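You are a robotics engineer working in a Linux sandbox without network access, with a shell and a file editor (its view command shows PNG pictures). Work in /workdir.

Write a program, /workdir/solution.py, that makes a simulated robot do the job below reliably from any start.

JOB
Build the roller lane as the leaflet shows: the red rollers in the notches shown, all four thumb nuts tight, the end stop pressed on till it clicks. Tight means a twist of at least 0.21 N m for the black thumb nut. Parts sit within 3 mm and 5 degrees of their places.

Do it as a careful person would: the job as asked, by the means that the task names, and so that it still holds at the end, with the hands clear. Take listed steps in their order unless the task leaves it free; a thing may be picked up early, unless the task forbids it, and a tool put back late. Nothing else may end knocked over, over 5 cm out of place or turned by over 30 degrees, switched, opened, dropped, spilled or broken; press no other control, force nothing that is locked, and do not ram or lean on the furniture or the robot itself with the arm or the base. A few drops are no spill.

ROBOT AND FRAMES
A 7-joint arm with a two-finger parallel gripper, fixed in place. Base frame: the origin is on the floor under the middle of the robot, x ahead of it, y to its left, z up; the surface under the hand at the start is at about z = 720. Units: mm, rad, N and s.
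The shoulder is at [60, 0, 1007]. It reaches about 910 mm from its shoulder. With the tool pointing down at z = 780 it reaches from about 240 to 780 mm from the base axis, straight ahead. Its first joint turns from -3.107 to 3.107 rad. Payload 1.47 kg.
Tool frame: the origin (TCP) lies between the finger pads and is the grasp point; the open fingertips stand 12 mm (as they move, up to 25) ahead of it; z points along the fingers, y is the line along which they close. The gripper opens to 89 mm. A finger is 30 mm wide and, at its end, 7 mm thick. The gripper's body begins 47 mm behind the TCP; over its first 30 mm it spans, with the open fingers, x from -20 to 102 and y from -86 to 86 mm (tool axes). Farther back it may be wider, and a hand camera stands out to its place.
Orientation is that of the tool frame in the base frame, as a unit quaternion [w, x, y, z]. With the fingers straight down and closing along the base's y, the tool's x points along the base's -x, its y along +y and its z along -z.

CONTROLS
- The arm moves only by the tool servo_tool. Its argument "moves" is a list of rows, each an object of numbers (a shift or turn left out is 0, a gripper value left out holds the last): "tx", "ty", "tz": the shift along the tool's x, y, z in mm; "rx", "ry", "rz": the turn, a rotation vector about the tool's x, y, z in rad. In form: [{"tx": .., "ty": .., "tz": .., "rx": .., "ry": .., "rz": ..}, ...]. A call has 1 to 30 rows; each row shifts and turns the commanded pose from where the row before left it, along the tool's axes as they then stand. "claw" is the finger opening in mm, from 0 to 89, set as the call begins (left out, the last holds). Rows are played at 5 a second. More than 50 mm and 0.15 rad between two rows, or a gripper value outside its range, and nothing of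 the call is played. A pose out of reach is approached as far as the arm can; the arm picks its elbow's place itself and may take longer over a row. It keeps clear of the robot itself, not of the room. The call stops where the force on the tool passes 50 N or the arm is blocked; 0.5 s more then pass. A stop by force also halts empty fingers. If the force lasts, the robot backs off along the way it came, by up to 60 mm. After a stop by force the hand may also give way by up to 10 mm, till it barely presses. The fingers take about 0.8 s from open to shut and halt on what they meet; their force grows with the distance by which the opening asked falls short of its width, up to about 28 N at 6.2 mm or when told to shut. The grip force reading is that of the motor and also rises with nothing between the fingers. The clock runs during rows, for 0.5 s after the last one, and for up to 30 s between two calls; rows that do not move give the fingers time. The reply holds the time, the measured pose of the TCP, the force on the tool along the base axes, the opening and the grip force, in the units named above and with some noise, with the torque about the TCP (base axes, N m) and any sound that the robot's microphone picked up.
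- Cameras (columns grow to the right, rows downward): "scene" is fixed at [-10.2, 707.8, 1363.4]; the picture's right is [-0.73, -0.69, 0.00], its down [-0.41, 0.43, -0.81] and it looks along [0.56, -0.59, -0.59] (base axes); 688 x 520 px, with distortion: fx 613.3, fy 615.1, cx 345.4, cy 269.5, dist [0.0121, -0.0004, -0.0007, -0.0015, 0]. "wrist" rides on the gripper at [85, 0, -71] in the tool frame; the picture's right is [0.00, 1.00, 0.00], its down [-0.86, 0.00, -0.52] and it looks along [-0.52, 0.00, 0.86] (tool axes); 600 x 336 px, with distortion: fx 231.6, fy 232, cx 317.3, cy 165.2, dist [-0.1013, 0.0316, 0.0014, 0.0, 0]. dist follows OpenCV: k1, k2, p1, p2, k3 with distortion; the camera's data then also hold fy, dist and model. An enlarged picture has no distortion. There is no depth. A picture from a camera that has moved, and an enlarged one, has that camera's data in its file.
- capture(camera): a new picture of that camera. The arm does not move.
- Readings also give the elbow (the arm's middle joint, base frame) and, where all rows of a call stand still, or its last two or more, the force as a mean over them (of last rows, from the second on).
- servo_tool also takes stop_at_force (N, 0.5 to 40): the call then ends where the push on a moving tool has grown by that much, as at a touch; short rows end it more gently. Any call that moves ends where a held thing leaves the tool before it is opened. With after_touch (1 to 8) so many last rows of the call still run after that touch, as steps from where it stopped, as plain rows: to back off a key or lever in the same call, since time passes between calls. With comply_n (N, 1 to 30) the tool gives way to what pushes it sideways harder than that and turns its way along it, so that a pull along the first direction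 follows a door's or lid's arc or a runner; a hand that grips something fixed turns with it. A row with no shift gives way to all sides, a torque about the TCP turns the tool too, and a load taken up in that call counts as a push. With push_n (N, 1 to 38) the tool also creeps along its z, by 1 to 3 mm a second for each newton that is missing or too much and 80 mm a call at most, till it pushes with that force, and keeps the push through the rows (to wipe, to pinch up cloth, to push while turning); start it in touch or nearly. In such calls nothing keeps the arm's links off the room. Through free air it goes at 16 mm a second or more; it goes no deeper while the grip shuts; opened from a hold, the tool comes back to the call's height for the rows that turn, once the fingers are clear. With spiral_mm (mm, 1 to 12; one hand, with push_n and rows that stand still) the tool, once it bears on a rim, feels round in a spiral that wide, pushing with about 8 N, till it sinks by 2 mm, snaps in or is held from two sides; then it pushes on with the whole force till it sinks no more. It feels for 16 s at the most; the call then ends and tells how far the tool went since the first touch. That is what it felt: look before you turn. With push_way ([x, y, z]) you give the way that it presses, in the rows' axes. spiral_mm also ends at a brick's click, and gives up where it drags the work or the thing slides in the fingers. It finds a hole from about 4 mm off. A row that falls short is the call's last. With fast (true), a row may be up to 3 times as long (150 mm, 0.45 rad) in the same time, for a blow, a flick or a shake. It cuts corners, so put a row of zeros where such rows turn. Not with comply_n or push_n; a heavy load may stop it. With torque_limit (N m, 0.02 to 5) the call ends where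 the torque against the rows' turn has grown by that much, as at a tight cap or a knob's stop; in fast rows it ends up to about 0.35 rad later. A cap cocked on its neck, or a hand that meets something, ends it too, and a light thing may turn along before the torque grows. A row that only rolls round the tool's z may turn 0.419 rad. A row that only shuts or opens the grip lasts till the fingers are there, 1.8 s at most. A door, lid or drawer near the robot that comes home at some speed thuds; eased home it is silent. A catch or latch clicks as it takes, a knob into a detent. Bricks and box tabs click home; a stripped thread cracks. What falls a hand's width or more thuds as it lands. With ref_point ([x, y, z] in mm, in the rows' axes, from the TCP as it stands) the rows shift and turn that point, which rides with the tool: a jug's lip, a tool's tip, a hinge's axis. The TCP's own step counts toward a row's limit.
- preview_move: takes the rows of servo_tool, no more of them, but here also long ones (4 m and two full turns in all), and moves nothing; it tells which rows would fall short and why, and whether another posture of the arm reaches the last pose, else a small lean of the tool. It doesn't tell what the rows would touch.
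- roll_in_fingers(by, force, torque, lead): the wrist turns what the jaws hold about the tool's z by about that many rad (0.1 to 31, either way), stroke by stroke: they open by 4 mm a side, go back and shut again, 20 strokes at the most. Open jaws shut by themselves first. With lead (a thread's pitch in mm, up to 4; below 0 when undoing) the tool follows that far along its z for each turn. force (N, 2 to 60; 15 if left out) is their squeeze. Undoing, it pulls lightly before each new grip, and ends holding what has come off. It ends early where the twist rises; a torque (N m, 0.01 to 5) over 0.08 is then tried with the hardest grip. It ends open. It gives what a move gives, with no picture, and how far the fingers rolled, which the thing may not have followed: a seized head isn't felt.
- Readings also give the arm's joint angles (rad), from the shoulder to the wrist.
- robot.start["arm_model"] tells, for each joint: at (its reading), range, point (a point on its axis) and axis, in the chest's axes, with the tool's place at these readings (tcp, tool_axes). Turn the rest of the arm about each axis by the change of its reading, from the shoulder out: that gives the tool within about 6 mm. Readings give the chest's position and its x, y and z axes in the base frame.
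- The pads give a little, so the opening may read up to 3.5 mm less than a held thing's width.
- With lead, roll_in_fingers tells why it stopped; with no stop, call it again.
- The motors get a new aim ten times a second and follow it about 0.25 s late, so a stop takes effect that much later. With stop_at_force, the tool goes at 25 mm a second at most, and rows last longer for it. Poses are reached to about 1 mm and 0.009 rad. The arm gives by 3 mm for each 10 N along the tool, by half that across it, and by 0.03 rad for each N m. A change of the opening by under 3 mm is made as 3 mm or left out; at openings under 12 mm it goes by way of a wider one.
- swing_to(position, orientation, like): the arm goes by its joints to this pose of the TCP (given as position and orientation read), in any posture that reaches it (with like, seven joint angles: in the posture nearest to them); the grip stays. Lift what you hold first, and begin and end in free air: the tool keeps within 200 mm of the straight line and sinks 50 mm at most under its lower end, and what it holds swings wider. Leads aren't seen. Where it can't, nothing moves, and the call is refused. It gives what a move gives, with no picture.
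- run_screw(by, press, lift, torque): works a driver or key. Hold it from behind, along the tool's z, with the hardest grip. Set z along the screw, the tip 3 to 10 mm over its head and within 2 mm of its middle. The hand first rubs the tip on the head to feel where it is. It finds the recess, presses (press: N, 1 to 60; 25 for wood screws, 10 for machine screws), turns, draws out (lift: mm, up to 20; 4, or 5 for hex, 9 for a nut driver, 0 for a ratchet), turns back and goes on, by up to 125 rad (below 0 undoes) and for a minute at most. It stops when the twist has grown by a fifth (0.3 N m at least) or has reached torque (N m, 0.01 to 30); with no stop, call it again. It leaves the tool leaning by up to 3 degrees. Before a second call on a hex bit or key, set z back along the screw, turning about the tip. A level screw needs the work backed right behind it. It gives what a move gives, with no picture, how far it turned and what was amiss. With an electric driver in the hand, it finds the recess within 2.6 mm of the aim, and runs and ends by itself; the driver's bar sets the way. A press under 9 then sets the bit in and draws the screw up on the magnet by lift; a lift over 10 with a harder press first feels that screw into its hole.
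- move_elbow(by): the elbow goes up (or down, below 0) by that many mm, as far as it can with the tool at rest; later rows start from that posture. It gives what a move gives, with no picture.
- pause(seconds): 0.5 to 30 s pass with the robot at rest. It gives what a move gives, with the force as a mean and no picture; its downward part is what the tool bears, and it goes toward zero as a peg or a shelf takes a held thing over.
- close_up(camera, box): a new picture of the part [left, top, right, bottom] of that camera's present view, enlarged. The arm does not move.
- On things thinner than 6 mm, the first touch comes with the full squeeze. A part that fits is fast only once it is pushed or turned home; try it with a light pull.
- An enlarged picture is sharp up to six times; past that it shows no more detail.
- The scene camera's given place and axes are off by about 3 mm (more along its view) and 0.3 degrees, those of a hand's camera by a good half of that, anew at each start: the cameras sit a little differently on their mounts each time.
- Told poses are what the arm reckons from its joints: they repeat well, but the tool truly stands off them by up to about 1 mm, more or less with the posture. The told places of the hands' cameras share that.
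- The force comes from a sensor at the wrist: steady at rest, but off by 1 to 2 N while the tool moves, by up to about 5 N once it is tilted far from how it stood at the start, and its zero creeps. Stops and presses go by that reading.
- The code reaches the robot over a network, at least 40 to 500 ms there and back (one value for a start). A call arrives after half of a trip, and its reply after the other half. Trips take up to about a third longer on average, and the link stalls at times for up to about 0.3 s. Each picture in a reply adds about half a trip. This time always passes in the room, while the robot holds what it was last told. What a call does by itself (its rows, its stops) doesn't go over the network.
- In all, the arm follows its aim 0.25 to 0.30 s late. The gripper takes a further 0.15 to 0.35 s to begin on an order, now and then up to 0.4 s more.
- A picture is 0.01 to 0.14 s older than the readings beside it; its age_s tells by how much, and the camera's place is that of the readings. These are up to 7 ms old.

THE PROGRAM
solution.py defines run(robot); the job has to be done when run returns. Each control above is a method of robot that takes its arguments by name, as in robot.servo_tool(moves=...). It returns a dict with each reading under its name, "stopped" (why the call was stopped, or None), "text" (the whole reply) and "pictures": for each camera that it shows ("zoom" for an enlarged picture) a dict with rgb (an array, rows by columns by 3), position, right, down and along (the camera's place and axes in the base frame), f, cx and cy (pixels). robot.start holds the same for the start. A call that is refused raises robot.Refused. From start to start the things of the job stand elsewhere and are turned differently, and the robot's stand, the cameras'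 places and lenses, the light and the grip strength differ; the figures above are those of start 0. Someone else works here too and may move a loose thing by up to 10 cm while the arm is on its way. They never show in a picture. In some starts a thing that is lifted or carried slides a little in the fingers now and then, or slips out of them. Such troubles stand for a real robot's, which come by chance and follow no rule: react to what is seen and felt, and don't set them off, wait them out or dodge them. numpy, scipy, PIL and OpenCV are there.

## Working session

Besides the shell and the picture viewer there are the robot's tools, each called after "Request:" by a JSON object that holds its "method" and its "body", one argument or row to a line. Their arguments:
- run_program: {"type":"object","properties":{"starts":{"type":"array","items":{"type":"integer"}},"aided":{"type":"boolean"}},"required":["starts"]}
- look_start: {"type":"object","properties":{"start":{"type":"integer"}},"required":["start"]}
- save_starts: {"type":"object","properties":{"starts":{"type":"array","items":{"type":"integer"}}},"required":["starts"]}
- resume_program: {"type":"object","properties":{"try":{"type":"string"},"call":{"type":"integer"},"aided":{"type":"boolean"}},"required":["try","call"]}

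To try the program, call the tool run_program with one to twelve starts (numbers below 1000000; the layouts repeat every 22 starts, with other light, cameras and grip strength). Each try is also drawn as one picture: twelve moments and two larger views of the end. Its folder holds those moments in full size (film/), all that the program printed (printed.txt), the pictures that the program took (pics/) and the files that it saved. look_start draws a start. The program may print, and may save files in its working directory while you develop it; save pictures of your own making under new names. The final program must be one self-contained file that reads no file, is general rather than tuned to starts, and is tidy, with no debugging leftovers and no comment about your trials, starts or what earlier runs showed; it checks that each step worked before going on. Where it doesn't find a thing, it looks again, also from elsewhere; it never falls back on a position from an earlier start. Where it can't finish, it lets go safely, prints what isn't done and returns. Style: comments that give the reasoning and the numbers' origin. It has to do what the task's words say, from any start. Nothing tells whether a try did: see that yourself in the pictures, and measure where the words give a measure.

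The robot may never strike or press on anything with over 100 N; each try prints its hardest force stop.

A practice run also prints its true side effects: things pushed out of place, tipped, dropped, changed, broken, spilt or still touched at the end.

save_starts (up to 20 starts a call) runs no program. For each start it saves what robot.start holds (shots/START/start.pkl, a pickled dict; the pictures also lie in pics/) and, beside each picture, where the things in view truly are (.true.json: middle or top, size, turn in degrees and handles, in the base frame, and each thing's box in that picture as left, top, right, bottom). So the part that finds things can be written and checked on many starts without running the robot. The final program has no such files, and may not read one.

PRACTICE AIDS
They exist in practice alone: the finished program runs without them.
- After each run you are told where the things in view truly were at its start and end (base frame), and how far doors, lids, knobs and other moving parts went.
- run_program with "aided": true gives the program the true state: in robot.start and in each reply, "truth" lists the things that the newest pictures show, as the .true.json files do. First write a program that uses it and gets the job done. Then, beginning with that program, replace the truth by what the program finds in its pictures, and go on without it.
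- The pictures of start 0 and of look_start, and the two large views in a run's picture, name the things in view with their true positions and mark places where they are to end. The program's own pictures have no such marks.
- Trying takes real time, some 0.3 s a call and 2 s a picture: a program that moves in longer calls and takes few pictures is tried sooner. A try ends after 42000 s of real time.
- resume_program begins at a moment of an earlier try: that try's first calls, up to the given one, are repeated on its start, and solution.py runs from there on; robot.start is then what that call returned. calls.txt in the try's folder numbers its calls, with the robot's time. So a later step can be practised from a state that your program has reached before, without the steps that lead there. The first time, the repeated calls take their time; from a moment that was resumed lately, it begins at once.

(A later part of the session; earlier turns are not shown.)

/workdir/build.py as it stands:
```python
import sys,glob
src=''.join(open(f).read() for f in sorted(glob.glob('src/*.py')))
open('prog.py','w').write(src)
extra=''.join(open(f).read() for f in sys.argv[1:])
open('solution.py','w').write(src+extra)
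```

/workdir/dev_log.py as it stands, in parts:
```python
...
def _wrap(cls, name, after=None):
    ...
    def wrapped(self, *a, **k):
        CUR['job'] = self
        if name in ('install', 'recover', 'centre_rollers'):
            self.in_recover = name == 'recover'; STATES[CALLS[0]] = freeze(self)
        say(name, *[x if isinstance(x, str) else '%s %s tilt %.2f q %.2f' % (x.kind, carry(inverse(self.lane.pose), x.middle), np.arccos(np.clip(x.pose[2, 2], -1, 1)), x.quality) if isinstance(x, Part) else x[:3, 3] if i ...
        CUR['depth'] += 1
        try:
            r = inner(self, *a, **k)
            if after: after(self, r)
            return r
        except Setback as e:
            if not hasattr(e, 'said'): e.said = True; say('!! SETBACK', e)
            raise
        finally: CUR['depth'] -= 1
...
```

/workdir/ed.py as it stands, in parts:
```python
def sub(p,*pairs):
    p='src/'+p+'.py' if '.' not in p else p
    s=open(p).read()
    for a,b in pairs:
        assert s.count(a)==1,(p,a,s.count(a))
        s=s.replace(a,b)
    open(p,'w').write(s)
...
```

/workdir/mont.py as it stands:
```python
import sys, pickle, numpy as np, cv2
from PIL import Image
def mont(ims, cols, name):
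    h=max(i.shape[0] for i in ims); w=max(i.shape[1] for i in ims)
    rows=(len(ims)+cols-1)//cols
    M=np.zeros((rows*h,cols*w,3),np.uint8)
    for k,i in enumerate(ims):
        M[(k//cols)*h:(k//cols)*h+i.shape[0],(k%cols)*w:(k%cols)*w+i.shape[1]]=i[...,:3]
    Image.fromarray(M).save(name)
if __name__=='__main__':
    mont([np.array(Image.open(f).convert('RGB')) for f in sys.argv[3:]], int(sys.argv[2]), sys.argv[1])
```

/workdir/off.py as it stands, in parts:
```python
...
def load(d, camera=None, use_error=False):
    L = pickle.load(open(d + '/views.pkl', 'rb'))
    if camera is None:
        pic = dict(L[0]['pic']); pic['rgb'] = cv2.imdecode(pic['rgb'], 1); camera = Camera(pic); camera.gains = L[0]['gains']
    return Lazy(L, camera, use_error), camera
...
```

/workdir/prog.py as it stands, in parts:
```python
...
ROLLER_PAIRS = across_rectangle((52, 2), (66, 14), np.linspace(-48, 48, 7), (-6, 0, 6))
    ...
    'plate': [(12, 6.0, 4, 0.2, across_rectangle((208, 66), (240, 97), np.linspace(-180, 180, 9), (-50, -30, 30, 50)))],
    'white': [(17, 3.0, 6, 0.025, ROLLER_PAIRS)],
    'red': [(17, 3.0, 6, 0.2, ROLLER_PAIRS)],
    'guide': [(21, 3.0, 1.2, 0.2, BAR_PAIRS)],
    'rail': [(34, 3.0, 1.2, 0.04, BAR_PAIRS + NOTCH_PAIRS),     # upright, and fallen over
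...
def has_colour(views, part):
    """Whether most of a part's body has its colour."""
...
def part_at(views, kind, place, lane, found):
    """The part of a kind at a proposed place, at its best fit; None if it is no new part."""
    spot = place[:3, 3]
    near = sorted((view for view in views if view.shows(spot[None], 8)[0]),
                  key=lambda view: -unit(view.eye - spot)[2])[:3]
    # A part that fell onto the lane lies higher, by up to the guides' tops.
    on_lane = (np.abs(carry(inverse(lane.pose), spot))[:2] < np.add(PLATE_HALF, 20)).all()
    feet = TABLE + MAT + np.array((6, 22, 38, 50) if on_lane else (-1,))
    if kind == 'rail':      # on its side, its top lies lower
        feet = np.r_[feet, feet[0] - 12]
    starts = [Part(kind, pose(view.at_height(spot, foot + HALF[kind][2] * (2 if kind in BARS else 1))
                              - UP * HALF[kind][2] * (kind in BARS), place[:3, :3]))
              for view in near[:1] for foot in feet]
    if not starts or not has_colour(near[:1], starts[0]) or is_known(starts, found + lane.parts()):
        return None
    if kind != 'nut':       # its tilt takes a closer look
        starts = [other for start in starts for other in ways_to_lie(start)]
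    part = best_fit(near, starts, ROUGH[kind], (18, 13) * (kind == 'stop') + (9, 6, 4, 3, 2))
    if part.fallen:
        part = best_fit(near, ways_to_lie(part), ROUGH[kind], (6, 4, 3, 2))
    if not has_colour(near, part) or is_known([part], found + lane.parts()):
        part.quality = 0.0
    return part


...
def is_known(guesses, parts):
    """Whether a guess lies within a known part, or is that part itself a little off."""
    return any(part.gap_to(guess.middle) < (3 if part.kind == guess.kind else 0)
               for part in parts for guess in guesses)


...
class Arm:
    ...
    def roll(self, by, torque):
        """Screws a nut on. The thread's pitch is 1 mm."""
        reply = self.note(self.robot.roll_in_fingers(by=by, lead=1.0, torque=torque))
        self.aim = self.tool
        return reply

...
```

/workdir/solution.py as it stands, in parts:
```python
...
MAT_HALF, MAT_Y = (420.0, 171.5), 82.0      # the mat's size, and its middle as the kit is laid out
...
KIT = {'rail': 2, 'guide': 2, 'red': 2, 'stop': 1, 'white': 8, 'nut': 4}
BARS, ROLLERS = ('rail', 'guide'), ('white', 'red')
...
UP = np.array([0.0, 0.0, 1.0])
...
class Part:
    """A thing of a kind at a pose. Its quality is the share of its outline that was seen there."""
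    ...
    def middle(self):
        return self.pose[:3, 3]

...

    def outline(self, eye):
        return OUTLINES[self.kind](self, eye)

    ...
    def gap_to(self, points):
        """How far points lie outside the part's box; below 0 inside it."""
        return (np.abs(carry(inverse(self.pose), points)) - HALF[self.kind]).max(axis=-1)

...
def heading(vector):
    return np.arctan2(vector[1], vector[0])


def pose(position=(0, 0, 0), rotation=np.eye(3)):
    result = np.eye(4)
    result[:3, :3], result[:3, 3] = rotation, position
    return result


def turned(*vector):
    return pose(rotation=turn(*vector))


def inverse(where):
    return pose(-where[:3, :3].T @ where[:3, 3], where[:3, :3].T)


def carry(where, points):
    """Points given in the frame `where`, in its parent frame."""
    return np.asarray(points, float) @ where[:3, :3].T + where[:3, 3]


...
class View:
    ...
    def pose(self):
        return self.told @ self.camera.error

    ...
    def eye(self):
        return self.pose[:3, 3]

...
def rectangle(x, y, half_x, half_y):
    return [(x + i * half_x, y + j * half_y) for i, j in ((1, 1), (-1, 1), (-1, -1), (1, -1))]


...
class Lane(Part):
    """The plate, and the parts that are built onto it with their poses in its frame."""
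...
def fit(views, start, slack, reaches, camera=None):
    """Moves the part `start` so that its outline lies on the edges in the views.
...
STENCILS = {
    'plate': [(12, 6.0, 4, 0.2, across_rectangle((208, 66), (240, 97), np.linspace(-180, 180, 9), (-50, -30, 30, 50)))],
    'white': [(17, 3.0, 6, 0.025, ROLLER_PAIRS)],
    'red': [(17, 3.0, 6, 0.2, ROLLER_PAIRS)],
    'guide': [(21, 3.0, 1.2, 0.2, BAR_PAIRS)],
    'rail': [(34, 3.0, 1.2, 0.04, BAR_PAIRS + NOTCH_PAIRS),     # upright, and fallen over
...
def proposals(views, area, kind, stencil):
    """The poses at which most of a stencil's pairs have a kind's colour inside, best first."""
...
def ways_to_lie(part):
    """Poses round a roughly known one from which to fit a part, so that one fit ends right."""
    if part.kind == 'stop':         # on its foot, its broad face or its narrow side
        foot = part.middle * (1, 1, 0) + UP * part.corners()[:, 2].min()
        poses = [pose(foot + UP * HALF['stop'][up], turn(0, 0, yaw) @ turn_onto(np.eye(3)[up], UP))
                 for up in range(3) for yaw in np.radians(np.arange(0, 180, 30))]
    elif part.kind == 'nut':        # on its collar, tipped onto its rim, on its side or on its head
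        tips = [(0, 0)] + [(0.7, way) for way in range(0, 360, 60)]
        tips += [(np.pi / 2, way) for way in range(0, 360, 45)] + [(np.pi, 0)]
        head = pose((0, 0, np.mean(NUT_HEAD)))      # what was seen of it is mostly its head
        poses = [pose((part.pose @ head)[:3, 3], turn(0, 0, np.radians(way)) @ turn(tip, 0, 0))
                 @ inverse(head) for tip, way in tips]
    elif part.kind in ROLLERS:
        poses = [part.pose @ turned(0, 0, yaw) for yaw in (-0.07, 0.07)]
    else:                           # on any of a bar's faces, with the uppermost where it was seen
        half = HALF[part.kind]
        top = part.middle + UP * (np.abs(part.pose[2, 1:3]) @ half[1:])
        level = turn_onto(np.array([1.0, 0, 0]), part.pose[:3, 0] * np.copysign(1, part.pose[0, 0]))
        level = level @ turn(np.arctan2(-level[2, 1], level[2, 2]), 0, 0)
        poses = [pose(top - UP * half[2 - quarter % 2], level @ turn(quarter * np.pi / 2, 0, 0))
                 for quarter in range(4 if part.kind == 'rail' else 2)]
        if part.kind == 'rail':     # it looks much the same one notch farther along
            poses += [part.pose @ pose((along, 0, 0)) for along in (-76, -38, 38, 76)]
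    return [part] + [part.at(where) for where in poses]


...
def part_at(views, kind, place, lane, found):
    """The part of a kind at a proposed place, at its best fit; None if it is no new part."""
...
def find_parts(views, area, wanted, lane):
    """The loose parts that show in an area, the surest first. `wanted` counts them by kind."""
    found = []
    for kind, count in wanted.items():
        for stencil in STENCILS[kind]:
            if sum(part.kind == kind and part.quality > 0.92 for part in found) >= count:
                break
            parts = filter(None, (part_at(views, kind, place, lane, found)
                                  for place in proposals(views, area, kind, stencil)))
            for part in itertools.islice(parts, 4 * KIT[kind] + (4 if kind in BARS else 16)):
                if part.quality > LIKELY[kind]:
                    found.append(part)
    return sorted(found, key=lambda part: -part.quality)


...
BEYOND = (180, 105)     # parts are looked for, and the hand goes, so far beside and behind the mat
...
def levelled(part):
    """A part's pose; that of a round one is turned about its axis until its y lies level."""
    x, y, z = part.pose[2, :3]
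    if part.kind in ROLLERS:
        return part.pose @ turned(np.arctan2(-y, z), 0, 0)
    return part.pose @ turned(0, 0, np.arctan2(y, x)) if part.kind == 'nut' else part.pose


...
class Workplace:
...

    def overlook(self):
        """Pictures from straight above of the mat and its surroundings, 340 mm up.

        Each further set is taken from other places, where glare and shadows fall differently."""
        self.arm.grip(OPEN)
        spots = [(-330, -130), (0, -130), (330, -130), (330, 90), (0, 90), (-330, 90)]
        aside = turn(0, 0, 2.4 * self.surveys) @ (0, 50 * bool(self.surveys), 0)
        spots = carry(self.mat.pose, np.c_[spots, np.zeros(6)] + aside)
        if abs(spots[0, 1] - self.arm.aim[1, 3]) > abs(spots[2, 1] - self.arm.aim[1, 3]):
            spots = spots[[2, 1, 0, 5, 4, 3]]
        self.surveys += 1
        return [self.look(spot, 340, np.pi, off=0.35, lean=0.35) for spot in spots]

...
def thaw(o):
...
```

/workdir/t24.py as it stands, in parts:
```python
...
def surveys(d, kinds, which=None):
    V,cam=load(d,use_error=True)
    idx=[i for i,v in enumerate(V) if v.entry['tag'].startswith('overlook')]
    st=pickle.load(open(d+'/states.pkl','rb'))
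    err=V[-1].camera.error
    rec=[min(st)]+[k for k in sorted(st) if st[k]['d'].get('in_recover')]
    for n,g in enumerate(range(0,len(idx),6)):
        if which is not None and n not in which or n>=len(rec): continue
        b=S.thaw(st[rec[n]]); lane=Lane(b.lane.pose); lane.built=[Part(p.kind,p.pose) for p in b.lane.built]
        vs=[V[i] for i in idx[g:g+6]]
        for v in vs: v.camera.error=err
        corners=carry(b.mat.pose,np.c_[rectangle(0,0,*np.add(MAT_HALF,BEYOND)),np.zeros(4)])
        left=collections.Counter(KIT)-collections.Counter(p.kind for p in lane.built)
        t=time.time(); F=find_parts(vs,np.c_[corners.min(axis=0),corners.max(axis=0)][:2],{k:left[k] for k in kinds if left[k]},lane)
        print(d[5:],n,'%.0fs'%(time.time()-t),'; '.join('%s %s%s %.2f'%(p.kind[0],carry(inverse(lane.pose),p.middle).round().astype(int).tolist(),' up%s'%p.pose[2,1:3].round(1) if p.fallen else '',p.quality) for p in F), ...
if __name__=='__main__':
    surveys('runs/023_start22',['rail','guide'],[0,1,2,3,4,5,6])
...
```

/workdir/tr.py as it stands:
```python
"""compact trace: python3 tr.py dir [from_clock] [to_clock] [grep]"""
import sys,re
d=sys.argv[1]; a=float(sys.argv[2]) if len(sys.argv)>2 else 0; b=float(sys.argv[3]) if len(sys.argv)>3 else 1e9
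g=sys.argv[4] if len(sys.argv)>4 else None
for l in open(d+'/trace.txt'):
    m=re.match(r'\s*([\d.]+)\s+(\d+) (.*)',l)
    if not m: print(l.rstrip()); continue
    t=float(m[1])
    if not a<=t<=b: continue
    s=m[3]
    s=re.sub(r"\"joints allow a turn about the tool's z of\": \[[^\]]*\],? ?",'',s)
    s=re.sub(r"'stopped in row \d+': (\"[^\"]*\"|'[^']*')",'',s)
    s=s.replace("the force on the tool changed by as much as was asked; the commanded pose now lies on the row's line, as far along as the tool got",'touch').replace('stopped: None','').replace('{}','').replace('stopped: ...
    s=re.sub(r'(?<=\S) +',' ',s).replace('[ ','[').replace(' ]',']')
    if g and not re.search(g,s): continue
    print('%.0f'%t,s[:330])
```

View /workdir/v/a.png

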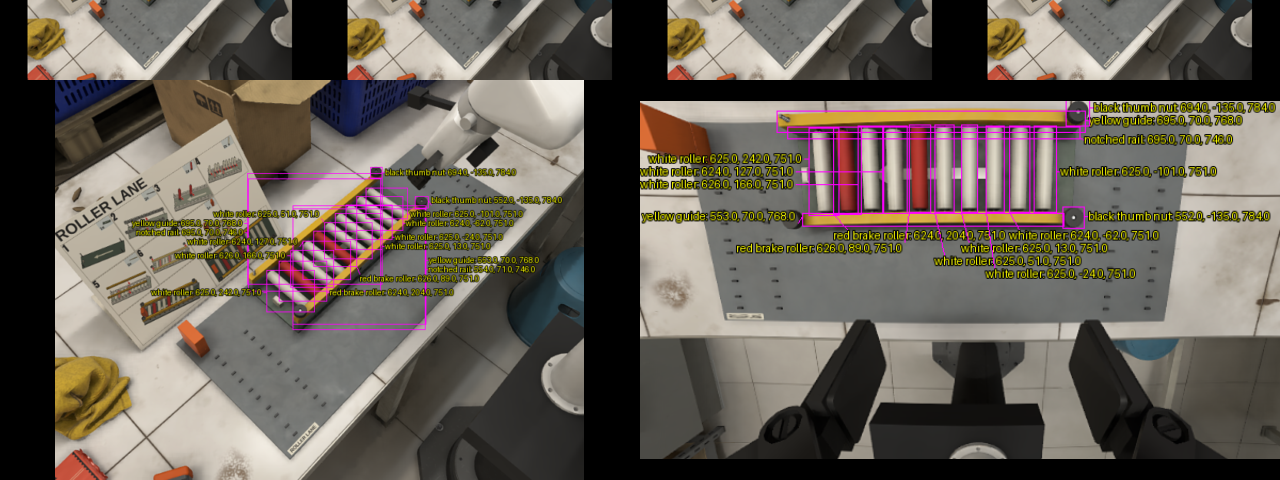

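```bash
cd /workdir && python3 tr.py runs/026_start5 770 925 'install|SETBACK|pick |held|lower|feel|pause|settle|measure_lane lane|check_lane' | cut -c1-200; echo; python3 tr.py runs/026_start5 1650 1725 'install|SETBACK|pick |held|feel|loose' | cut -c1-200; echo; python3 tr.py runs/026_start8 660 870 'install|SETBACK|pick |held|lower|feel|settle|loose|seen_on' | cut -c1-200
```

```text
801   fit measure_lane lane views [118, 119, 120, 121] q 0.88 [0.89 0.9 0.85 0.88] moved [0.05 -0.11 -0.] [-0. -0. -0.]
801   fit measure_lane lane views [118, 119, 120, 121] q 1.00 [1. 1. 0.98 1.] moved [-0.08 -0.08 -0.] [0. -0. 0.4]
805   held [-3.26 0.2 23.84] x [-1. -0. -0.04] z [0.04 0. -1.] open 16.0 lean [-0.04 0. 0.] joints [0.46 1.06 -1.11 1.29 0.9 1.31 0.94] model roll 1.40
805  fit check_lane lane views [123] q 0.87 [0.87] moved [0.63 0.08 -0.] [0. -0. -1.5]
819  settle calls 10 miss [-0.14 -0.2 0.14] [0.5 1.1 -3.]
819  lower [695.14 -132.8 791.36] call 396
819   . pause {'seconds': 0.5} pos [695.0, -133.0, 827.1] F [0.2, 0.2, -0.9] M [-0.03, 0.03, -0.01] op 16.0 {'mean force': [0.19, 0.2, -0.88]}
821   . feel{ 4.0} pos [695.2, -132.7, 825.2] F [0.0, -0.1, 0.9] M [0.32, 0.01, 0.01] op 16.0 row 4: touch 
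854   fit measure_lane lane views [129, 130, 131, 132] q 0.92 [0.98 0.93 0.91 0.87] moved [0.33 -0.08 0.] [0. -0. 0.3]
854   fit measure_lane lane views [129, 130, 131, 132] q 1.00 [1. 1. 1. 0.98] moved [0.18 -0.1 0.] [0. -0. 0.4]
858   held [-3.26 -0.22 23.84] x [-1. -0. -0.04] z [0.04 0. -1.] open 16.0 lean [-0.04 -0. 0.] joints [2.49 -0.85 -2.44 1.33 -0.6 1.17 1.68] model roll 1.40
858  fit check_lane lane views [134] q 0.84 [0.84] moved [0.62 -0.08 -0.] [-0. -0. -0.8]
866  settle calls 6 miss [-0.22 0.39 -0.16] [3.3 -1.6 2.1]
866  lower [694.82 -132.59 791.36] call 419
866   . pause {'seconds': 0.5} pos [694.6, -132.2, 827.0] F [-0.2, 0.0, -0.8] M [0.0, -0.01, 0.0] op 16.0 {'mean force': [-0.16, 0.04, -0.79]}
868   . feel{ 4.0} pos [694.6, -133.2, 824.1] F [0.2, -0.2, 1.0] M [0.34, 0.05, 0.0] op 16.0 row 6: touch 
901   fit measure_lane lane views [138, 139, 140, 141] q 0.90 [0.86 0.92 0.92 0.91] moved [0.44 0.43 -0.] [-0. -0. -0.3]
901   fit measure_lane lane views [138, 139, 140, 141] q 1.00 [1. 1. 1. 1.] moved [0.21 0.45 -0.] [0. -0. 0.3]
905   held [-3.26 -0.32 23.84] x [-1. -0. -0.04] z [0.04 0. -1.] open 16.0 lean [-0.05 -0. 0.] joints [2.44 -0.88 -2.36 1.32 -0.68 1.19 1.72] model roll 1.40
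905  fit check_lane lane views [143] q 0.86 [0.86] moved [0.33 -0.39 -0.] [-0. -0. -1.1]
912  settle calls 4 miss [0.13 -0.03 0.14] [-0.9 2.5 -0.9]
912  lower [694.27 -132.37 791.36] call 440
912   . pause {'seconds': 0.5} pos [694.3, -132.4, 827.2] F [-0.1, 0.0, -0.9] M [0.0, -0.01, -0.01] op 16.0 {'mean force': [-0.08, 0.15, -0.78]}
914   . feel{ 4.0} pos [694.9, -132.3, 824.1] F [0.0, -0.3, 0.9] M [0.35, 0.03, 0.02] op 16.0 row 6: touch 
918  !! SETBACK it does not go in
923   . feel{ 4.0} pos [457.3, -131.3, 760.0] F [0.1, 0.6, 1.4] M [-0.19, 0.05, -0.04] op 16.0 row 14: touch 

1652  pick nut [-265.72 -131.78 -2.7] tilt 0.00 q 0.92 call 649
1663   fit pick nut views [206, 207, 208] q 0.90 [0.91 0.91 0.87] moved [-0.01 -0.03 -0.29] [-0. -0. 0.]
1665   . feel{ 5.0} pos [745.8, -396.3, 749.7] F [-2.4, 0.1, 0.4] M [-0.02, -0.29, -0.02] op 44.5 
1676   !! SETBACK the fingers missed it

661   fit pick white views [122, 123, 124] q 0.83 [0.83 0.77 0.87] moved [0.03 -0.07 -0.05] [0. -1. 0.7]
662   . feel{ 5.0} pos [283.2, 411.7, 759.5] F [0.1, 0.2, -0.3] M [-0.03, 0.02, 0.01] op 39.6 
670   held [-0.41 -0. 20.99] x [1. 0. -0.] z [-0. -0. -1.] open 23.6 lean [0. 0. 0.] joints [1.93 0.39 -0.87 2.22 0.46 0.71 -0.66] model roll -0.34
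676   held [-0.35 -0.19 22.48] x [1. -0. 0.06] z [0.06 -0. -1.] open 22.8 lean [-0. -0. 0.] joints [1.86 -0.54 -2.13 2.13 -0.64 0.81 0.13] model roll -0.31
678  settle calls 1 miss [-0.16 0.07 -0.74] [1.4 1.7 -0.4]
678  lower [522.96 -152.07 773.24] call 391
678   . feel{ 4.0} pos [523.1, -151.6, 782.5] F [0.3, 0.2, -1.2] M [-0.01, 0.03, 0.0] op 22.8 row 7: touch 
680   . feel{ 7.0} pos [523.5, -152.1, 778.9] F [-0.4, -0.2, 0.1] M [-0.01, -0.08, -0.02] op 22.8 row 6: touch 
709   held [-0.32 -0.29 23.99] x [0.99 0. 0.11] z [0.11 -0. -0.99] open 22.8 lean [-0. -0.06 0.] joints [1.58 -0.93 -1.77 2.14 -1.1 1.04 0.41] model roll -0.34
712  settle calls 1 miss [0.27 0.44 -0.46] [-0.6 -0.4 2.9]
712  lower [521.63 -152.24 774.66] call 407
712   . feel{ 4.0} pos [521.4, -151.8, 779.4] F [0.6, -0.3, 0.4] M [0.01, 0.11, -0.04] op 22.8 row 10: touch 
714   . feel{ 7.0} pos [522.0, -152.1, 779.3] F [0.4, -0.3, 0.0] M [0.04, 0.05, 0.0] op 22.4 row 5: touch 
733   held [-0.16 -0.5 26.11] x [0.99 0.01 0.14] z [0.14 -0. -0.99] open 21.6 lean [-0. -0.11 0.] joints [1.55 -0.86 -1.79 2.19 -1.09 0.93 0.4] model roll -0.38
736  settle calls 1 miss [0.16 0.02 0.33] [3.7 0.5 4.9]
736  lower [520.34 -152.32 776.67] call 423
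736   . feel{ 4.0} pos [520.9, -152.4, 781.3] F [-0.3, 0.0, -0.4] M [-0.01, -0.04, -0.01] op 21.6 row 11: touch 
739   . feel{ 7.0} pos [520.7, -152.2, 781.3] F [-0.9, 0.1, -0.3] M [-0.02, -0.07, -0.01] op 21.6 row 4: touch 
758   held [0.05 -0.37 28.75] x [0.99 0.01 0.12] z [0.12 -0. -0.99] open 21.6 lean [-0. -0.13 0.] joints [1.53 -0.82 -1.79 2.21 -1.07 0.88 0.37] model roll -0.41
761  settle calls 1 miss [-0.25 -0.28 0.08] [-2.3 0.4 3.]
761  lower [520.45 -152.12 779.32] call 439
761   . feel{ 4.0} pos [520.6, -151.8, 788.5] F [-0.1, 0.2, -1.5] M [-0.03, -0.05, -0.01] op 20.8 row 7: touch 
763   . feel{ 7.0} pos [520.7, -152.4, 781.8] F [-0.5, -0.3, -0.1] M [0.02, -0.02, -0.01] op 20.8 row 8: touch 
767  !! SETBACK it does not go in
772   . feel{ 4.0} pos [559.8, -308.0, 768.8] F [0.0, 0.3, 0.2] M [-0.02, 0.06, -0.01] op 20.4 row 14: touch 
819   loose stop [393. -53. 26.] 1.00; guide [1. 197. 3.] 0.99; guide [1. 236. 2.] 0.99; nut [-275. -70. 3.] 0.90; nut [-330. -126. 2.] 0.88; nut [340. -46. 3.] 0.85; white [-329. -37. 5.] 0.68; nut [
819 install white [-171. 0. 19.3] call 473
836  fit seen_on_seat white views [155, 156] q 0.36 [0.33 0.39] moved [-1.18 -0.75 0.29] [0. -3.4 -0.8]
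841  pick white [-328.51 -37.08 6.97] tilt 0.00 q 0.85 call 481
847   fit pick white views [157, 158, 159] q 0.86 [0.82 0.86 0.9] moved [-0.24 -0.05 -0.11] [0. 3.5 -0.]
848   . feel{ 5.0} pos [560.9, -310.0, 760.0] F [0.7, 0.0, 0.0] M [-0.01, 0.09, 0.0] op 39.6 
856   held [-0.45 -0. 21.65] x [-1. -0. -0.] z [0. -0. -1.] open 23.6 lean [-0. -0. 0.] joints [-0.38 0.59 -0.2 1.72 0.15 0.83 0.4] model roll 0.49
859   held [-0.18 -0.37 21.83] x [-1. -0. -0.01] z [0.01 -0. -1.] open 23.6 lean [-0. 0. 0.] joints [-0.31 0.3 -0.01 2.16 0. 0.69 -0.31] model roll -0.31
862  settle calls 1 miss [-0.6 -0.1 -0.2] [1.5 -0.1 -1.9]
862  lower [524. -152.2 772.6] call 493
862   . feel{ 4.0} pos [523.9, -152.4, 773.0] F [0.3, 0.4, 0.4] M [-0.06, 0.13, 0.0] op 23.6 row 12: touch 
```

```bash
cd /workdir && python3 tr.py runs/026_start23 2395 2860 'install|SETBACK|tighten|roll_in|feel|seen_on' | sed -e 's/roll_in_fingers//' -e "s/'lead': 1.0, 'torque': 0.3//" | cut -c1-260
```

```text
2414   .  {'by': 31.0, } pos [455.4, 125.1, 811.6] F [2.1, -0.2, -1.7] M [0.03, 0.3, -0.01] op 41.2 stopped: the twist at the wrist rose to the torque asked for {'mean force': [2.1, -0.02, -1.77], 'fingers rolled': 3.595, 'strokes': 4}
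2449   .  {'by': 1.0, } pos [455.7, 125.4, 811.6] F [2.2, -0.2, -1.7] M [0.04, 0.32, -0.01] op 41.2 stopped: the twist at the wrist rose to the torque asked for {'mean force': [2.18, -0.09, -1.76], 'fingers rolled': 0.017, 'strokes': 2}
2482   fit seen_on_seat nut views [379, 380] q 0.97 [0.96 0.99] moved [1.4 0.71 -1.18] [0.1 3.4 -0.]
2482 install nut [-205. 71. 52.25] call 1170
2492   . feel{ 5.0} pos [559.1, -353.2, 757.2] F [2.4, -0.4, -1.7] M [0.07, 0.33, -0.02] op 44.3 
2506   . feel{ 4.0} pos [452.8, -286.6, 820.1] F [2.0, 0.0, -1.5] M [0.06, 0.32, -0.01] op 27.9 row 8: touch 
2514  tighten [-205. 71. 52.25] call 1191
2516   . feel{ 5.0} pos [453.2, -286.5, 814.8] F [2.1, -0.2, -1.4] M [0.04, 0.3, -0.02] op 41.9 
2519   .  {'by': 31.0, } pos [453.9, -286.8, 817.5] F [2.1, 0.1, -1.6] M [0.0, 0.29, -0.01] op 41.2 {'mean force': [1.99, -0.03, -1.62], 'fingers rolled': 19.199, 'strokes': 7}
2591   .  {'by': 31.0, } pos [455.7, -286.7, 819.5] F [2.3, 0.0, -1.1] M [0.02, 0.28, -0.01] op 0.0 stopped: the grip shut on nothing {'mean force': [2.51, 0.61, -0.26], 'fingers rolled': 0.0, 'strokes': 0}
2607   .  {'by': 31.0, } pos [455.8, -286.6, 819.5] F [2.1, -0.1, -1.5] M [0.01, 0.3, -0.02] op 0.0 stopped: the jaws are shut, and hold nothing {'mean force': [2.07, -0.03, -1.42], 'fingers rolled': 0.0, 'strokes': 0}
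2609   .  {'by': 31.0, } pos [455.8, -286.7, 819.5] F [2.2, 0.0, -1.7] M [0.02, 0.31, -0.01] op 0.0 stopped: the jaws are shut, and hold nothing {'mean force': [2.14, 0.02, -1.52], 'fingers rolled': 0.0, 'strokes': 0}
2611   .  {'by': 31.0, } pos [455.8, -286.7, 819.5] F [2.1, 0.0, -1.6] M [0.0, 0.3, -0.02] op 0.0 stopped: the jaws are shut, and hold nothing {'mean force': [2.17, 0.01, -1.58], 'fingers rolled': 0.0, 'strokes': 0}
2613   .  {'by': 31.0, } pos [455.8, -286.7, 819.6] F [2.1, -0.1, -1.6] M [0.02, 0.29, -0.02] op 0.0 stopped: the jaws are shut, and hold nothing {'mean force': [2.18, 0.02, -1.54], 'fingers rolled': 0.0, 'strokes': 0}
2615   .  {'by': 31.0, } pos [455.8, -286.7, 819.5] F [2.2, 0.0, -1.5] M [0.02, 0.31, -0.02] op 0.0 stopped: the jaws are shut, and hold nothing {'mean force': [2.17, -0.02, -1.52], 'fingers rolled': 0.0, 'strokes': 0}
2617   .  {'by': 31.0, } pos [455.8, -286.7, 819.5] F [2.1, -0.1, -1.4] M [0.03, 0.3, -0.02] op 0.0 stopped: the jaws are shut, and hold nothing {'mean force': [2.13, -0.02, -1.52], 'fingers rolled': 0.0, 'strokes': 0}
2620   !! SETBACK it does not come tight
2661 install nut [-205. 71. 52.25] call 1228
2671  fit seen_on_seat nut views [396, 397] q 0.96 [0.99 0.94] moved [0.16 0.28 2.25] [-0.5 3.1 -0.]
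2671  tighten [-205. 71. 52.25] call 1232
2674   . feel{ 5.0} pos [452.7, -286.1, 814.9] F [2.3, 0.1, -1.3] M [0.0, 0.33, 0.0] op 41.9 
2677   .  {'by': 31.0, } pos [454.7, -288.2, 818.1] F [2.2, 0.2, -1.3] M [-0.03, 0.32, 0.0] op 0.0 stopped: the grip shut on nothing {'mean force': [2.68, 0.36, -0.73], 'fingers rolled': 9.774, 'strokes': 4}
2726   .  {'by': 31.0, } pos [454.7, -288.2, 818.1] F [2.3, 0.2, -1.5] M [-0.02, 0.33, -0.01] op 0.0 stopped: the jaws are shut, and hold nothing {'mean force': [2.29, 0.23, -1.43], 'fingers rolled': 0.0, 'strokes': 0}
2728   .  {'by': 31.0, } pos [454.7, -288.2, 818.2] F [2.3, 0.1, -1.4] M [0.0, 0.32, 0.0] op 0.0 stopped: the jaws are shut, and hold nothing {'mean force': [2.29, 0.22, -1.44], 'fingers rolled': 0.0, 'strokes': 0}
2730   .  {'by': 31.0, } pos [454.8, -288.2, 818.2] F [2.3, 0.2, -1.5] M [-0.02, 0.33, -0.01] op 0.0 stopped: the jaws are shut, and hold nothing {'mean force': [2.3, 0.22, -1.42], 'fingers rolled': 0.0, 'strokes': 0}
2732   .  {'by': 31.0, } pos [454.8, -288.2, 818.2] F [2.3, 0.2, -1.4] M [-0.02, 0.33, -0.01] op 0.0 stopped: the jaws are shut, and hold nothing {'mean force': [2.3, 0.23, -1.45], 'fingers rolled': 0.0, 'strokes': 0}
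2734   .  {'by': 31.0, } pos [454.8, -288.2, 818.2] F [2.3, 0.4, -1.5] M [-0.05, 0.32, -0.01] op 0.0 stopped: the jaws are shut, and hold nothing {'mean force': [2.32, 0.27, -1.44], 'fingers rolled': 0.0, 'strokes': 0}
2736   .  {'by': 31.0, } pos [454.7, -288.2, 818.1] F [2.3, 0.2, -1.5] M [-0.03, 0.32, -0.01] op 0.0 stopped: the jaws are shut, and hold nothing {'mean force': [2.3, 0.31, -1.45], 'fingers rolled': 0.0, 'strokes': 0}
2739   .  {'by': 31.0, } pos [454.7, -288.2, 818.2] F [2.4, 0.3, -1.5] M [-0.03, 0.34, 0.0] op 0.0 stopped: the jaws are shut, and hold nothing {'mean force': [2.3, 0.33, -1.46], 'fingers rolled': 0.0, 'strokes': 0}
2741   !! SETBACK it does not come tight
2783 install nut [-205. 71. 52.25] call 1269
2792  fit seen_on_seat nut views [408, 409] q 0.97 [0.99 0.95] moved [0.12 0.58 0.27] [2.3 3.1 -0.]
2792  tighten [-205. 71. 52.25] call 1273
2798   . feel{ 5.0} pos [452.3, -285.1, 815.2] F [2.3, 0.1, -1.2] M [0.01, 0.31, 0.0] op 41.9 
2800   .  {'by': 31.0, } pos [453.3, -286.7, 814.7] F [2.2, 0.2, -1.5] M [-0.01, 0.29, 0.0] op 41.2 stopped: the twist at the wrist rose to the torque asked for {'mean force': [2.24, 0.29, -1.59], 'fingers rolled': 8.866, 'strokes': 5}
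2853   .  {'by': 1.0, } pos [453.6, -286.5, 814.8] F [2.6, 0.4, -1.6] M [-0.03, 0.36, 0.0] op 41.2 stopped: the twist at the wrist rose to the torque asked for {'mean force': [2.6, 0.51, -1.47], 'fingers rolled': 0.017, 'strokes': 2}
```

```bash
cd /workdir && cat t27.py; cat ed.py
```

```text
from off import *
from solution import thaw
for run in ('026_start23','020_start1','026_start3','020_start0','026_start9'):
  for zs in (3,0.01):
    V,cam=load('runs/'+run); S=pickle.load(open('runs/%s/states.pkl'%run,'rb')); b=thaw(S[sorted(S)[0]])
    vs=[v for v in V[:24] if 'calibrate' in v.entry['tag']]
    start=b.lane.pose.copy(); start[2,3]=731.7
    level=(5,5,zs,.001,.001,.02)
    a=fit(vs[:5],Part('arrow',start),level,(6,4,3,2,1,1),cam)
    L=fit(vs,Lane(a.pose),level,(2,1.5,1,1),cam)
    res=[]
    for v in vs:
        _,o,c,ch,sp=edges_of(v,L,1.5); res.append(np.median(np.abs(o[c>FAINT])/np.linalg.norm(ch[c>FAINT],axis=1)))
    print(run,zs,a.middle,L.middle,'q %.2f'%L.quality,cam.error[:3,3],1000*turn_vector(cam.error[:3,:3]),np.array(res))
def sub(p,*pairs):
    p='src/'+p+'.py' if '.' not in p else p
    s=open(p).read()
    for a,b in pairs:
        assert s.count(a)==1,(p,a,s.count(a))
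        s=s.replace(a,b)
    open(p,'w').write(s)
def between(p,a,b,new):
    p='src/'+p+'.py' if '.' not in p else p
    s=open(p).read(); assert s.count(a)==1,(a,s.count(a))
    i=s.index(a); j=s.index(b,i+1) if b else len(s)
    open(p,'w').write(s[:i]+new+s[j:])
```

```bash
cd /workdir && cat > t28.py <<'E'
from off import *
from solution import thaw
import glob
for run in sorted(glob.glob('runs/026_*'))+['runs/020_start%d'%i for i in (0,1,4,6,7)]:
  V,cam=load(run); S=pickle.load(open('%s/states.pkl'%run,'rb')); b=thaw(S[sorted(S)[0]])
  out=[]
  for zs in (3,0.3,0.01):
    cam.error=np.eye(4)
    vs=[v for v in V[:24] if 'calibrate' in v.entry['tag']]
    start=b.lane.pose.copy(); start[2,3]=732.0
    level=(5,5,zs,.001,.001,.02)
    a=fit(vs[:5],Part('arrow',start),level,(6,4,3,2,1,1),cam)
    p=a.pose.copy(); p[2,3]=732.0
    L=fit(vs,Lane(p if zs<3 else a.pose),level,(2,1.5,1,1),cam)
    out.append('%s q%.2f cz%.1f'%(L.middle.round(1),L.quality,cam.error[2,3]))
  print(run[5:],' | '.join(out),flush=True)
E
timeout 560 python3 t28.py
```

```text
026_start10 [524.2  19.5 732.2] q0.94 cz-3.2 | [524.2  19.5 732.1] q0.95 cz-3.1 | [524.2  19.5 732. ] q0.95 cz-3.1
026_start2 [575.3  20.3 731.9] q0.98 cz0.1 | [575.3  20.3 731.9] q0.98 cz0.0 | [575.3  20.3 732. ] q0.98 cz-0.1
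026_start22 [573.6  19.8 731.5] q0.98 cz-0.5 | [573.6  19.8 731.7] q0.98 cz-0.7 | [573.6  19.8 732. ] q0.99 cz-1.1
026_start23 [524.9 -80.  734.4] q0.92 cz0.6 | [525.  -79.8 732.6] q0.83 cz2.1 | [525.  -79.8 732. ] q0.82 cz2.5
026_start26 [624.   70.1 731.6] q0.98 cz1.8 | [624.   70.1 731.7] q0.98 cz1.6 | [624.   70.1 732. ] q0.98 cz1.4
026_start28 [573.6  20.  731.5] q0.99 cz-0.1 | [573.6  20.  731.7] q0.99 cz-0.2 | [573.6  20.  732. ] q0.99 cz-0.5
026_start29 [524.  -80.2 731.5] q0.97 cz-1.6 | [524.  -80.2 731.6] q0.97 cz-1.8 | [524.  -80.3 732. ] q0.97 cz-2.1
026_start3 [524.2  68.9 731.7] q0.99 cz-4.3 | [524.2  68.8 731.8] q0.99 cz-4.4 | [524.2  68.8 732. ] q0.99 cz-4.6
026_start33 [624.1 -31.4 731.9] q0.98 cz-6.3 | [624.1 -31.4 731.9] q0.98 cz-6.3 | [624.1 -31.4 732. ] q0.98 cz-6.4
026_start5 [ 623.6 -130.6  731.4] q0.97 cz-3.4 | [ 623.6 -130.6  731.6] q0.97 cz-3.6 | [ 623.6 -130.6  732. ] q0.97 cz-3.9
026_start8 [524.2  19.  731.6] q0.97 cz-2.3 | [524.2  19.  731.8] q0.97 cz-2.4 | [524.2  19.  732. ] q0.96 cz-2.6
026_start9 [623.6 -29.6 731.2] q0.98 cz1.3 | [623.6 -29.6 731.5] q0.98 cz1.1 | [623.6 -29.6 732. ] q0.99 cz0.7
020_start0 [574.7  19.6 732.4] q0.99 cz-0.3 | [574.7  19.6 732.2] q0.99 cz-0.2 | [574.7  19.6 732. ] q1.00 cz-0.0
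020_start1 [523.4 -80.4 731.7] q0.99 cz-0.6 | [523.4 -80.4 731.8] q1.00 cz-0.7 | [523.4 -80.4 732. ] q1.00 cz-0.9
020_start4 [623.5  69.8 731.5] q1.00 cz-0.9 | [623.5  69.8 731.7] q1.00 cz-1.0 | [623.5  69.8 732. ] q1.00 cz-1.2
020_start6 [574.1  19.4 731.8] q1.00 cz0.2 | [574.1  19.4 731.9] q1.00 cz0.1 | [574.1  19.4 732. ] q1.00 cz-0.0
020_start7 [523.9 -80.  731.2] q0.99 cz1.2 | [523.9 -80.  731.6] q0.99 cz0.8 | [523.9 -80.  732. ] q0.99 cz0.5
```

```bash
cd /workdir && python3 - <<'E'
from ed import *
sub('30_find',
("""    elif part.kind in ROLLERS:
        poses = [part.pose @ turned(0, 0, yaw) for yaw in (-0.07, 0.07)]
""","""    elif part.kind in ROLLERS:      # level, or with one end up on a rail
        poses = [levelled(part) @ turned(0, *swing) for swing in ((0, -0.07), (0, 0.07), (-0.27, 0), (0.27, 0))]
"""),
("""            parts = filter(None, (part_at(views, kind, place, lane, found)
                                  for place in proposals(views, area, kind, stencil)))
""","""            places = proposals(views, area, kind, stencil)
            if kind in ROLLERS:     # one that lies on top of two others shows no contrast to them
                places = lane.grooves() + places
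            parts = filter(None, (part_at(views, kind, place, lane, found) for place in places))
"""))
sub('20_view',
("""    def outline(self, eye):
        \"\"\"What shows of the rim""","""    def grooves(self):
        \"\"\"The poses of rollers that would rest between two seated neighbours.\"\"\"
        rollers = [part for part in self.parts() if part.kind in ROLLERS]
        return [pose((a.middle + b.middle) / 2 + 14.7 * UP, a.pose[:3, :3])     # 24 mm from either
                for a, b in itertools.combinations(rollers, 2) if a.gap_to(b.middle) < 40]

    def outline(self, eye):
        \"\"\"What shows of the rim"""))
E
python3 build.py dev_log.py
cat > t29.py <<'E'
"""offline surveys: python3 t29.py run kinds which"""
from off import *
import solution as S, time
def surveys(d, kinds, which=None):
    V,cam=load(d,use_error=True)
    idx=[i for i,e in enumerate(V.L) if e['tag'].startswith('overlook')]
    st=pickle.load(open(d+'/states.pkl','rb'))
    err=V.L[-1]['error']
    rec=[min(st)]+[k for k in sorted(st) if st[k]['d'].get('in_recover')]
    for n,g in enumerate(range(0,len(idx),6)):
        if which is not None and n not in which or n>=len(rec): continue
        later=[k for k in sorted(st) if k>rec[n]]
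        b=S.thaw(st[later[0] if n and later else rec[n]]); lane=Lane(b.lane.pose); lane.built=[Part(p.kind,p.pose) for p in b.lane.built]
        vs=[V[i] for i in idx[g:g+6]]
        for v in vs: v.camera.error=err
        corners=carry(b.mat.pose,np.c_[rectangle(0,0,*np.add(MAT_HALF,BEYOND)),np.zeros(4)])
        left=collections.Counter(KIT)-collections.Counter(p.kind for p in lane.built)
        t=time.time(); F=find_parts(vs,np.c_[corners.min(axis=0),corners.max(axis=0)][:2],{k:left[k] for k in kinds if left[k]},lane)
        print(d[9:],n,'v%d'%idx[g],[left[k] for k in kinds],'%.0fs'%(time.time()-t),'; '.join('%s %s%s %.2f'%(p.kind[0],carry(inverse(lane.pose),p.middle).round().astype(int).tolist(),' up%s'%p.pose[2,1:3].round(1) if p.fallen else '',p.quality) for p in F[:9]).replace(', ',','),flush=True)
if __name__=='__main__':
    surveys('runs/'+sys.argv[1],sys.argv[2].split(','),[int(a) for a in sys.argv[3:]])
E
(timeout 500 python3 t29.py 026_start28 white 1 2 3 4 > v/o1.txt &  timeout 500 python3 t29.py 026_start22 white 2 3 4 5 6 12 15 16 > v/o2.txt; wait); cat v/o1.txt v/o2.txt
```

```text
start28 1 v90 [4] 9s w [-405,-62,5] 0.75; w [-340,217,6] 0.75; w [374,243,8] 0.70; w [321,-138,5] 0.57; w [-135,31,25] 0.48; w [198,-120,4] 0.44; w [223,-118,5] 0.44; w [152,-116,6] 0.43; w [575,226,7] 0.43
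start28 2 v117 [2] 9s w [-10,138,7] 0.70; w [425,-142,8] 0.57; w [360,-161,5] 0.46; w [121,-154,5] 0.43; w [340,-128,5] 0.43; w [-238,-98,29] 0.42
start28 3 v130 [2] 9s w [-138,31,30] 0.76; w [-10,138,5] 0.74; w [397,-140,5] 0.59; w [321,-136,6] 0.57; w [111,-156,6] 0.48; w [349,-101,6] 0.47
start28 4 v151 [2] 9s w [-330,-35,4] 0.73; w [418,-141,3] 0.61; w [-156,255,3] 0.59; w [578,210,6] 0.57; w [238,-153,4] 0.47; w [254,263,6] 0.46; w [199,-118,2] 0.45; w [318,-179,8] 0.43; w [155,-114,8] 0.42
start22 2 v72 [8] 8s w [341,9,5] 0.85; w [-343,9,2] 0.80; w [-338,113,6] 0.76; w [341,217,6] 0.74; w [-339,217,5] 0.70; w [172,1,20] 0.70; w [281,279,-2] 0.63; w [-376,166,6] 0.60; w [417,-138,4] 0.49
start22 3 v92 [7] 9s w [-339,8,4] 0.83; w [-339,112,6] 0.79; w [340,217,6] 0.74; w [-339,217,5] 0.72; w [-376,165,6] 0.70; w [282,274,1] 0.68; w [159,-154,5] 0.51; w [390,-137,6] 0.51; w [-343,264,2] 0.50
start22 4 v133 [3] 9s w [282,278,1] 0.59; w [415,-141,3] 0.58; w [-342,264,1] 0.50; w [578,259,5] 0.50; w [-121,-19,17] 0.46; w [201,-12,17] 0.44; w [200,-120,6] 0.44; w [84,288,7] 0.43
start22 5 v148 [3] 9s w [283,280,0] 0.58; w [260,-147,5] 0.58; w [419,-140,7] 0.52; w [-283,-100,6] 0.43
start22 6 v170 [2] 9s w [-133,13,29] 0.60; w [331,-150,6] 0.56; w [415,-140,6] 0.54; w [219,264,1] 0.50; w [95,285,13] 0.50; w [159,-155,5] 0.49; w [-161,296,10] 0.47; w [576,227,7] 0.46; w [-285,262,6] 0.44
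start22 12 v271 [2] 10s w [-134,15,28] 0.80; w [201,18,18] 0.54; w [-342,264,0] 0.49; w [416,-139,7] 0.48; w [220,264,1] 0.47; w [201,-120,6] 0.44; w [91,289,6] 0.43
start22 15 v340 [1] 8s w [318,-148,4] 0.61; w [408,-144,6] 0.48; w [-281,264,1] 0.47
start22 16 v356 [1] 9s w [389,-140,5] 0.63; w [157,-148,6] 0.56; w [202,4,19] 0.53; w [254,-152,5] 0.50; w [575,224,8] 0.47; w [356,-101,6] 0.45; w [222,264,3] 0.44; w [-284,264,2] 0.44
```

```bash
cd /workdir && cat > t30.py <<'E'
from off import *
import solution as S
def setup(d,n):
    V,cam=load(d,use_error=True)
    idx=[i for i,e in enumerate(V.L) if e['tag'].startswith('overlook')]
    st=pickle.load(open(d+'/states.pkl','rb'))
    rec=[min(st)]+[k for k in sorted(st) if st[k]['d'].get('in_recover')]
    later=[k for k in sorted(st) if k>rec[n]]
    b=S.thaw(st[later[0] if n and later else rec[n]]); lane=Lane(b.lane.pose); lane.built=[Part(p.kind,p.pose) for p in b.lane.built]
    vs=[V[i] for i in idx[6*n:6*n+6]]
    for v in vs: v.camera.error=V.L[-1]['error']
    corners=carry(b.mat.pose,np.c_[rectangle(0,0,*np.add(MAT_HALF,BEYOND)),np.zeros(4)])
    return vs,lane,np.c_[corners.min(axis=0),corners.max(axis=0)][:2],b
if __name__=='__main__':
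  for d,n,c in (('28',1,(-138,31)),('28',2,(-138,31)),('28',4,(-130,31)),('22',4,(-133,13)),('22',5,(-133,13)),('22',15,(152,0))):
    vs,lane,area,b=setup('runs/026_start'+d,n)
    P=lane.grooves()+proposals(vs,area,'white',STENCILS['white'][0])
    for i,p in enumerate(P):
        l=carry(inverse(lane.pose),p[:3,3])
        if np.hypot(*(l[:2]-c))<35:
            r=part_at(vs,'white',p,lane,[])
            print(d,n,i,l.round(),'yaw %.2f'%heading((inverse(lane.pose)@p)[:3,0]),r and (carry(inverse(lane.pose),r.middle).round(),(inverse(lane.pose)@r.pose)[:3,0],round(r.quality,2)))
E
timeout 500 python3 t30.py
```

```text
28 1 30 [-140.   29.    5.] yaw 1.05 (array([-135.,   31.,   25.]), array([0.45, 0.88, 0.13]), 0.48)
28 1 97 [-119.   32.    5.] yaw -0.84 (array([-116.,   35.,   14.]), array([ 0.75, -0.66, -0.05]), 0.23)
28 1 109 [-107.   29.    5.] yaw -0.73 (array([-108.,   33.,   11.]), array([ 0.7 , -0.66,  0.26]), 0.27)
28 1 186 [-161.   50.    5.] yaw -0.42 None
28 2 14 [-132.   23.    5.] yaw 0.94 (array([-133.,   24.,   11.]), array([0.55, 0.84, 0.02]), 0.34)
28 2 97 [-120.    8.    5.] yaw -1.57 None
28 2 141 [-156.   35.    5.] yaw -0.73 None
28 4 35 [-104.   47.    5.] yaw -0.52 None
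28 4 94 [-128.    2.    5.] yaw 0.94 (array([-130.,    9.,   30.]), array([ 0.51,  0.86, -0.04]), 0.33)
28 4 117 [-161.   35.    5.] yaw -1.05 (array([-161.,   32.,   12.]), array([ 0.55, -0.83,  0.  ]), 0.25)
28 4 119 [-143.   44.    5.] yaw -0.63 None
28 4 125 [-143.   26.    5.] yaw -1.57 None
22 4 23 [-125.  -13.    5.] yaw 1.36 (array([-121.,  -19.,   17.]), array([0.18, 0.92, 0.34]), 0.46)
22 4 26 [-116.   20.    5.] yaw 1.26 (array([-119.,   21.,   15.]), array([0.28, 0.9 , 0.35]), 0.52)
22 4 46 [-119.   35.    5.] yaw -0.84 (array([-117.,   38.,   13.]), array([ 0.66, -0.7 , -0.28]), 0.27)
22 4 55 [-137.   14.    5.] yaw -1.47 None
22 5 11 [-119.   11.    5.] yaw 1.47 None
22 5 160 [-152.   32.    5.] yaw -0.94 None
22 5 163 [-137.    2.    5.] yaw -1.26 None
22 5 209 [-164.    8.    5.] yaw 0.31 (array([-171.,    6.,   43.]), array([0.97, 0.26, 0.01]), 0.2)
22 15 0 [153.  -0.  35.] yaw 1.57 None
22 15 12 [166.  -7.   6.] yaw -1.57 None
22 15 25 [169.  17.   6.] yaw 1.47 None
22 15 139 [133. -16.   6.] yaw 0.73 None
22 15 140 [133.   5.   6.] yaw -0.73 None
```

```bash
cd /workdir && python3 - <<'E'
from ed import *
sub('30_find',
("""    'white': [(17, 3.0, 6, 0.025, ROLLER_PAIRS)],
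    'red': [(17, 3.0, 6, 0.2, ROLLER_PAIRS)],
""","""    'white': [(17, 3.0, 6, 0.025, ROLLER_PAIRS),    # on the mat or table, and up on the lane
              (40, 3.0, 6, 0.2, ROLLER_PAIRS)],
    'red': [(17, 3.0, 6, 0.2, ROLLER_PAIRS), (40, 3.0, 6, 0.2, ROLLER_PAIRS)],
"""),
("""    if not starts or not has_colour(near[:1], starts[0]) or is_known(starts, found + lane.parts()):
        return None
""","""    if kind in ROLLERS:     # it may lie right over a seated one
        starts = [start for start in starts if not is_known([start], lane.parts())]
    if not starts or not has_colour(near[:1], starts[0]) or is_known(starts, found + lane.parts()):
        return None
"""),
("""            places = proposals(views, area, kind, stencil)
            if kind in ROLLERS:     # one that lies on top of two others shows no contrast to them
                places = lane.grooves() + places
""","""            places = proposals(views, area, kind, stencil)
            if kind in ROLLERS and stencil is STENCILS[kind][-1]:
                places = lane.grooves() + places    # on top of two others it shows no contrast
"""))
E
python3 build.py dev_log.py
(timeout 500 python3 t29.py 026_start28 white 0 1 2 3 4 > v/o1.txt &  timeout 500 python3 t29.py 026_start22 white 3 4 5 6 12 15 16 > v/o2.txt; wait); cat v/o1.txt v/o2.txt
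```

```text
start28 0 v1 [8] 10s w [341,9,4] 0.88; w [340,112,7] 0.79; w [-406,-62,3] 0.77; w [-339,112,6] 0.76; w [-339,164,6] 0.74; w [340,165,6] 0.74; w [-339,217,5] 0.74; w [375,244,8] 0.73; w [-37,117,5] 0.61
start28 1 v90 [4] 11s w [-405,-62,5] 0.75; w [-340,217,6] 0.75; w [374,243,8] 0.70; w [-72,-78,54] 0.60; w [1,75,30] 0.60; w [321,-138,5] 0.57; w [2,-78,47] 0.54; w [-159,75,28] 0.51; w [-19,-6,43] 0.50
start28 2 v117 [2] 12s w [-10,138,7] 0.70; w [-36,-75,29] 0.68; w [-135,33,13] 0.68; w [75,-75,29] 0.65; w [2,76,29] 0.59; w [-47,-2,60] 0.58; w [425,-142,8] 0.57; w [56,-22,55] 0.57; w [-77,-2,57] 0.52
start28 3 v130 [2] 12s w [-138,31,30] 0.76; w [-10,138,5] 0.74; w [0,-71,31] 0.60; w [397,-140,5] 0.59; w [145,-68,46] 0.55; w [-147,-69,44] 0.54; w [-19,-3,39] 0.53; w [-51,0,52] 0.53; w [79,6,56] 0.52
start28 4 v151 [2] 12s w [-330,-35,4] 0.73; w [110,-73,46] 0.65; w [-121,22,28] 0.62; w [418,-141,3] 0.61; w [578,210,6] 0.57; w [37,-72,29] 0.54; w [-80,-75,58] 0.51; w [85,76,39] 0.50; w [-158,-68,29] 0.49
start22 3 v92 [7] 12s w [-339,8,4] 0.83; w [-339,112,6] 0.79; w [151,0,30] 0.75; w [340,217,6] 0.74; w [-339,217,5] 0.72; w [-376,165,6] 0.70; w [282,274,1] 0.68; w [86,66,29] 0.53; w [179,-1,41] 0.53
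start22 4 v133 [3] 11s w [151,-2,30] 0.76; w [-141,76,29] 0.59; w [282,278,1] 0.59; w [415,-141,3] 0.58; w [107,-75,58] 0.54; w [37,-68,42] 0.53; w [-115,-68,45] 0.52; w [-342,264,1] 0.50; w [578,259,5] 0.50
start22 5 v148 [3] 15s w [-116,11,28] 0.79; w [1,-70,29] 0.67; w [155,0,31] 0.63; w [182,1,51] 0.58; w [283,280,0] 0.58; w [92,0,42] 0.53; w [419,-140,7] 0.52; w [1,67,29] 0.49; w [-169,-66,43] 0.49
start22 6 v170 [2] 10s w [151,-19,32] 0.64; w [-120,-75,31] 0.61; w [-133,13,29] 0.60; w [331,-150,6] 0.56; w [415,-140,6] 0.54; w [53,-4,39] 0.54; w [-91,-4,42] 0.50; w [219,264,1] 0.50; w [120,-71,46] 0.50
start22 12 v271 [2] 12s w [-134,15,28] 0.80; w [6,-77,56] 0.63; w [154,-1,34] 0.62; w [-52,4,38] 0.58; w [-142,76,30] 0.57; w [201,18,18] 0.54; w [181,7,51] 0.54; w [-177,-78,57] 0.51; w [-342,264,0] 0.49
start22 15 v340 [1] 12s w [-171,-74,42] 0.62; w [318,-148,4] 0.61; w [57,-13,56] 0.55; w [-77,-3,57] 0.55; w [-17,-3,39] 0.53; w [-48,-16,61] 0.52; w [110,-72,56] 0.51; w [-44,83,51] 0.51; w [2,-71,31] 0.49
start22 16 v356 [1] 11s w [151,-1,30] 0.77; w [389,-140,5] 0.63; w [0,-70,30] 0.60; w [182,0,43] 0.58; w [157,-148,6] 0.56; w [-147,-68,45] 0.53; w [-1,66,29] 0.51; w [-53,0,45] 0.50; w [-19,0,45] 0.50
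```

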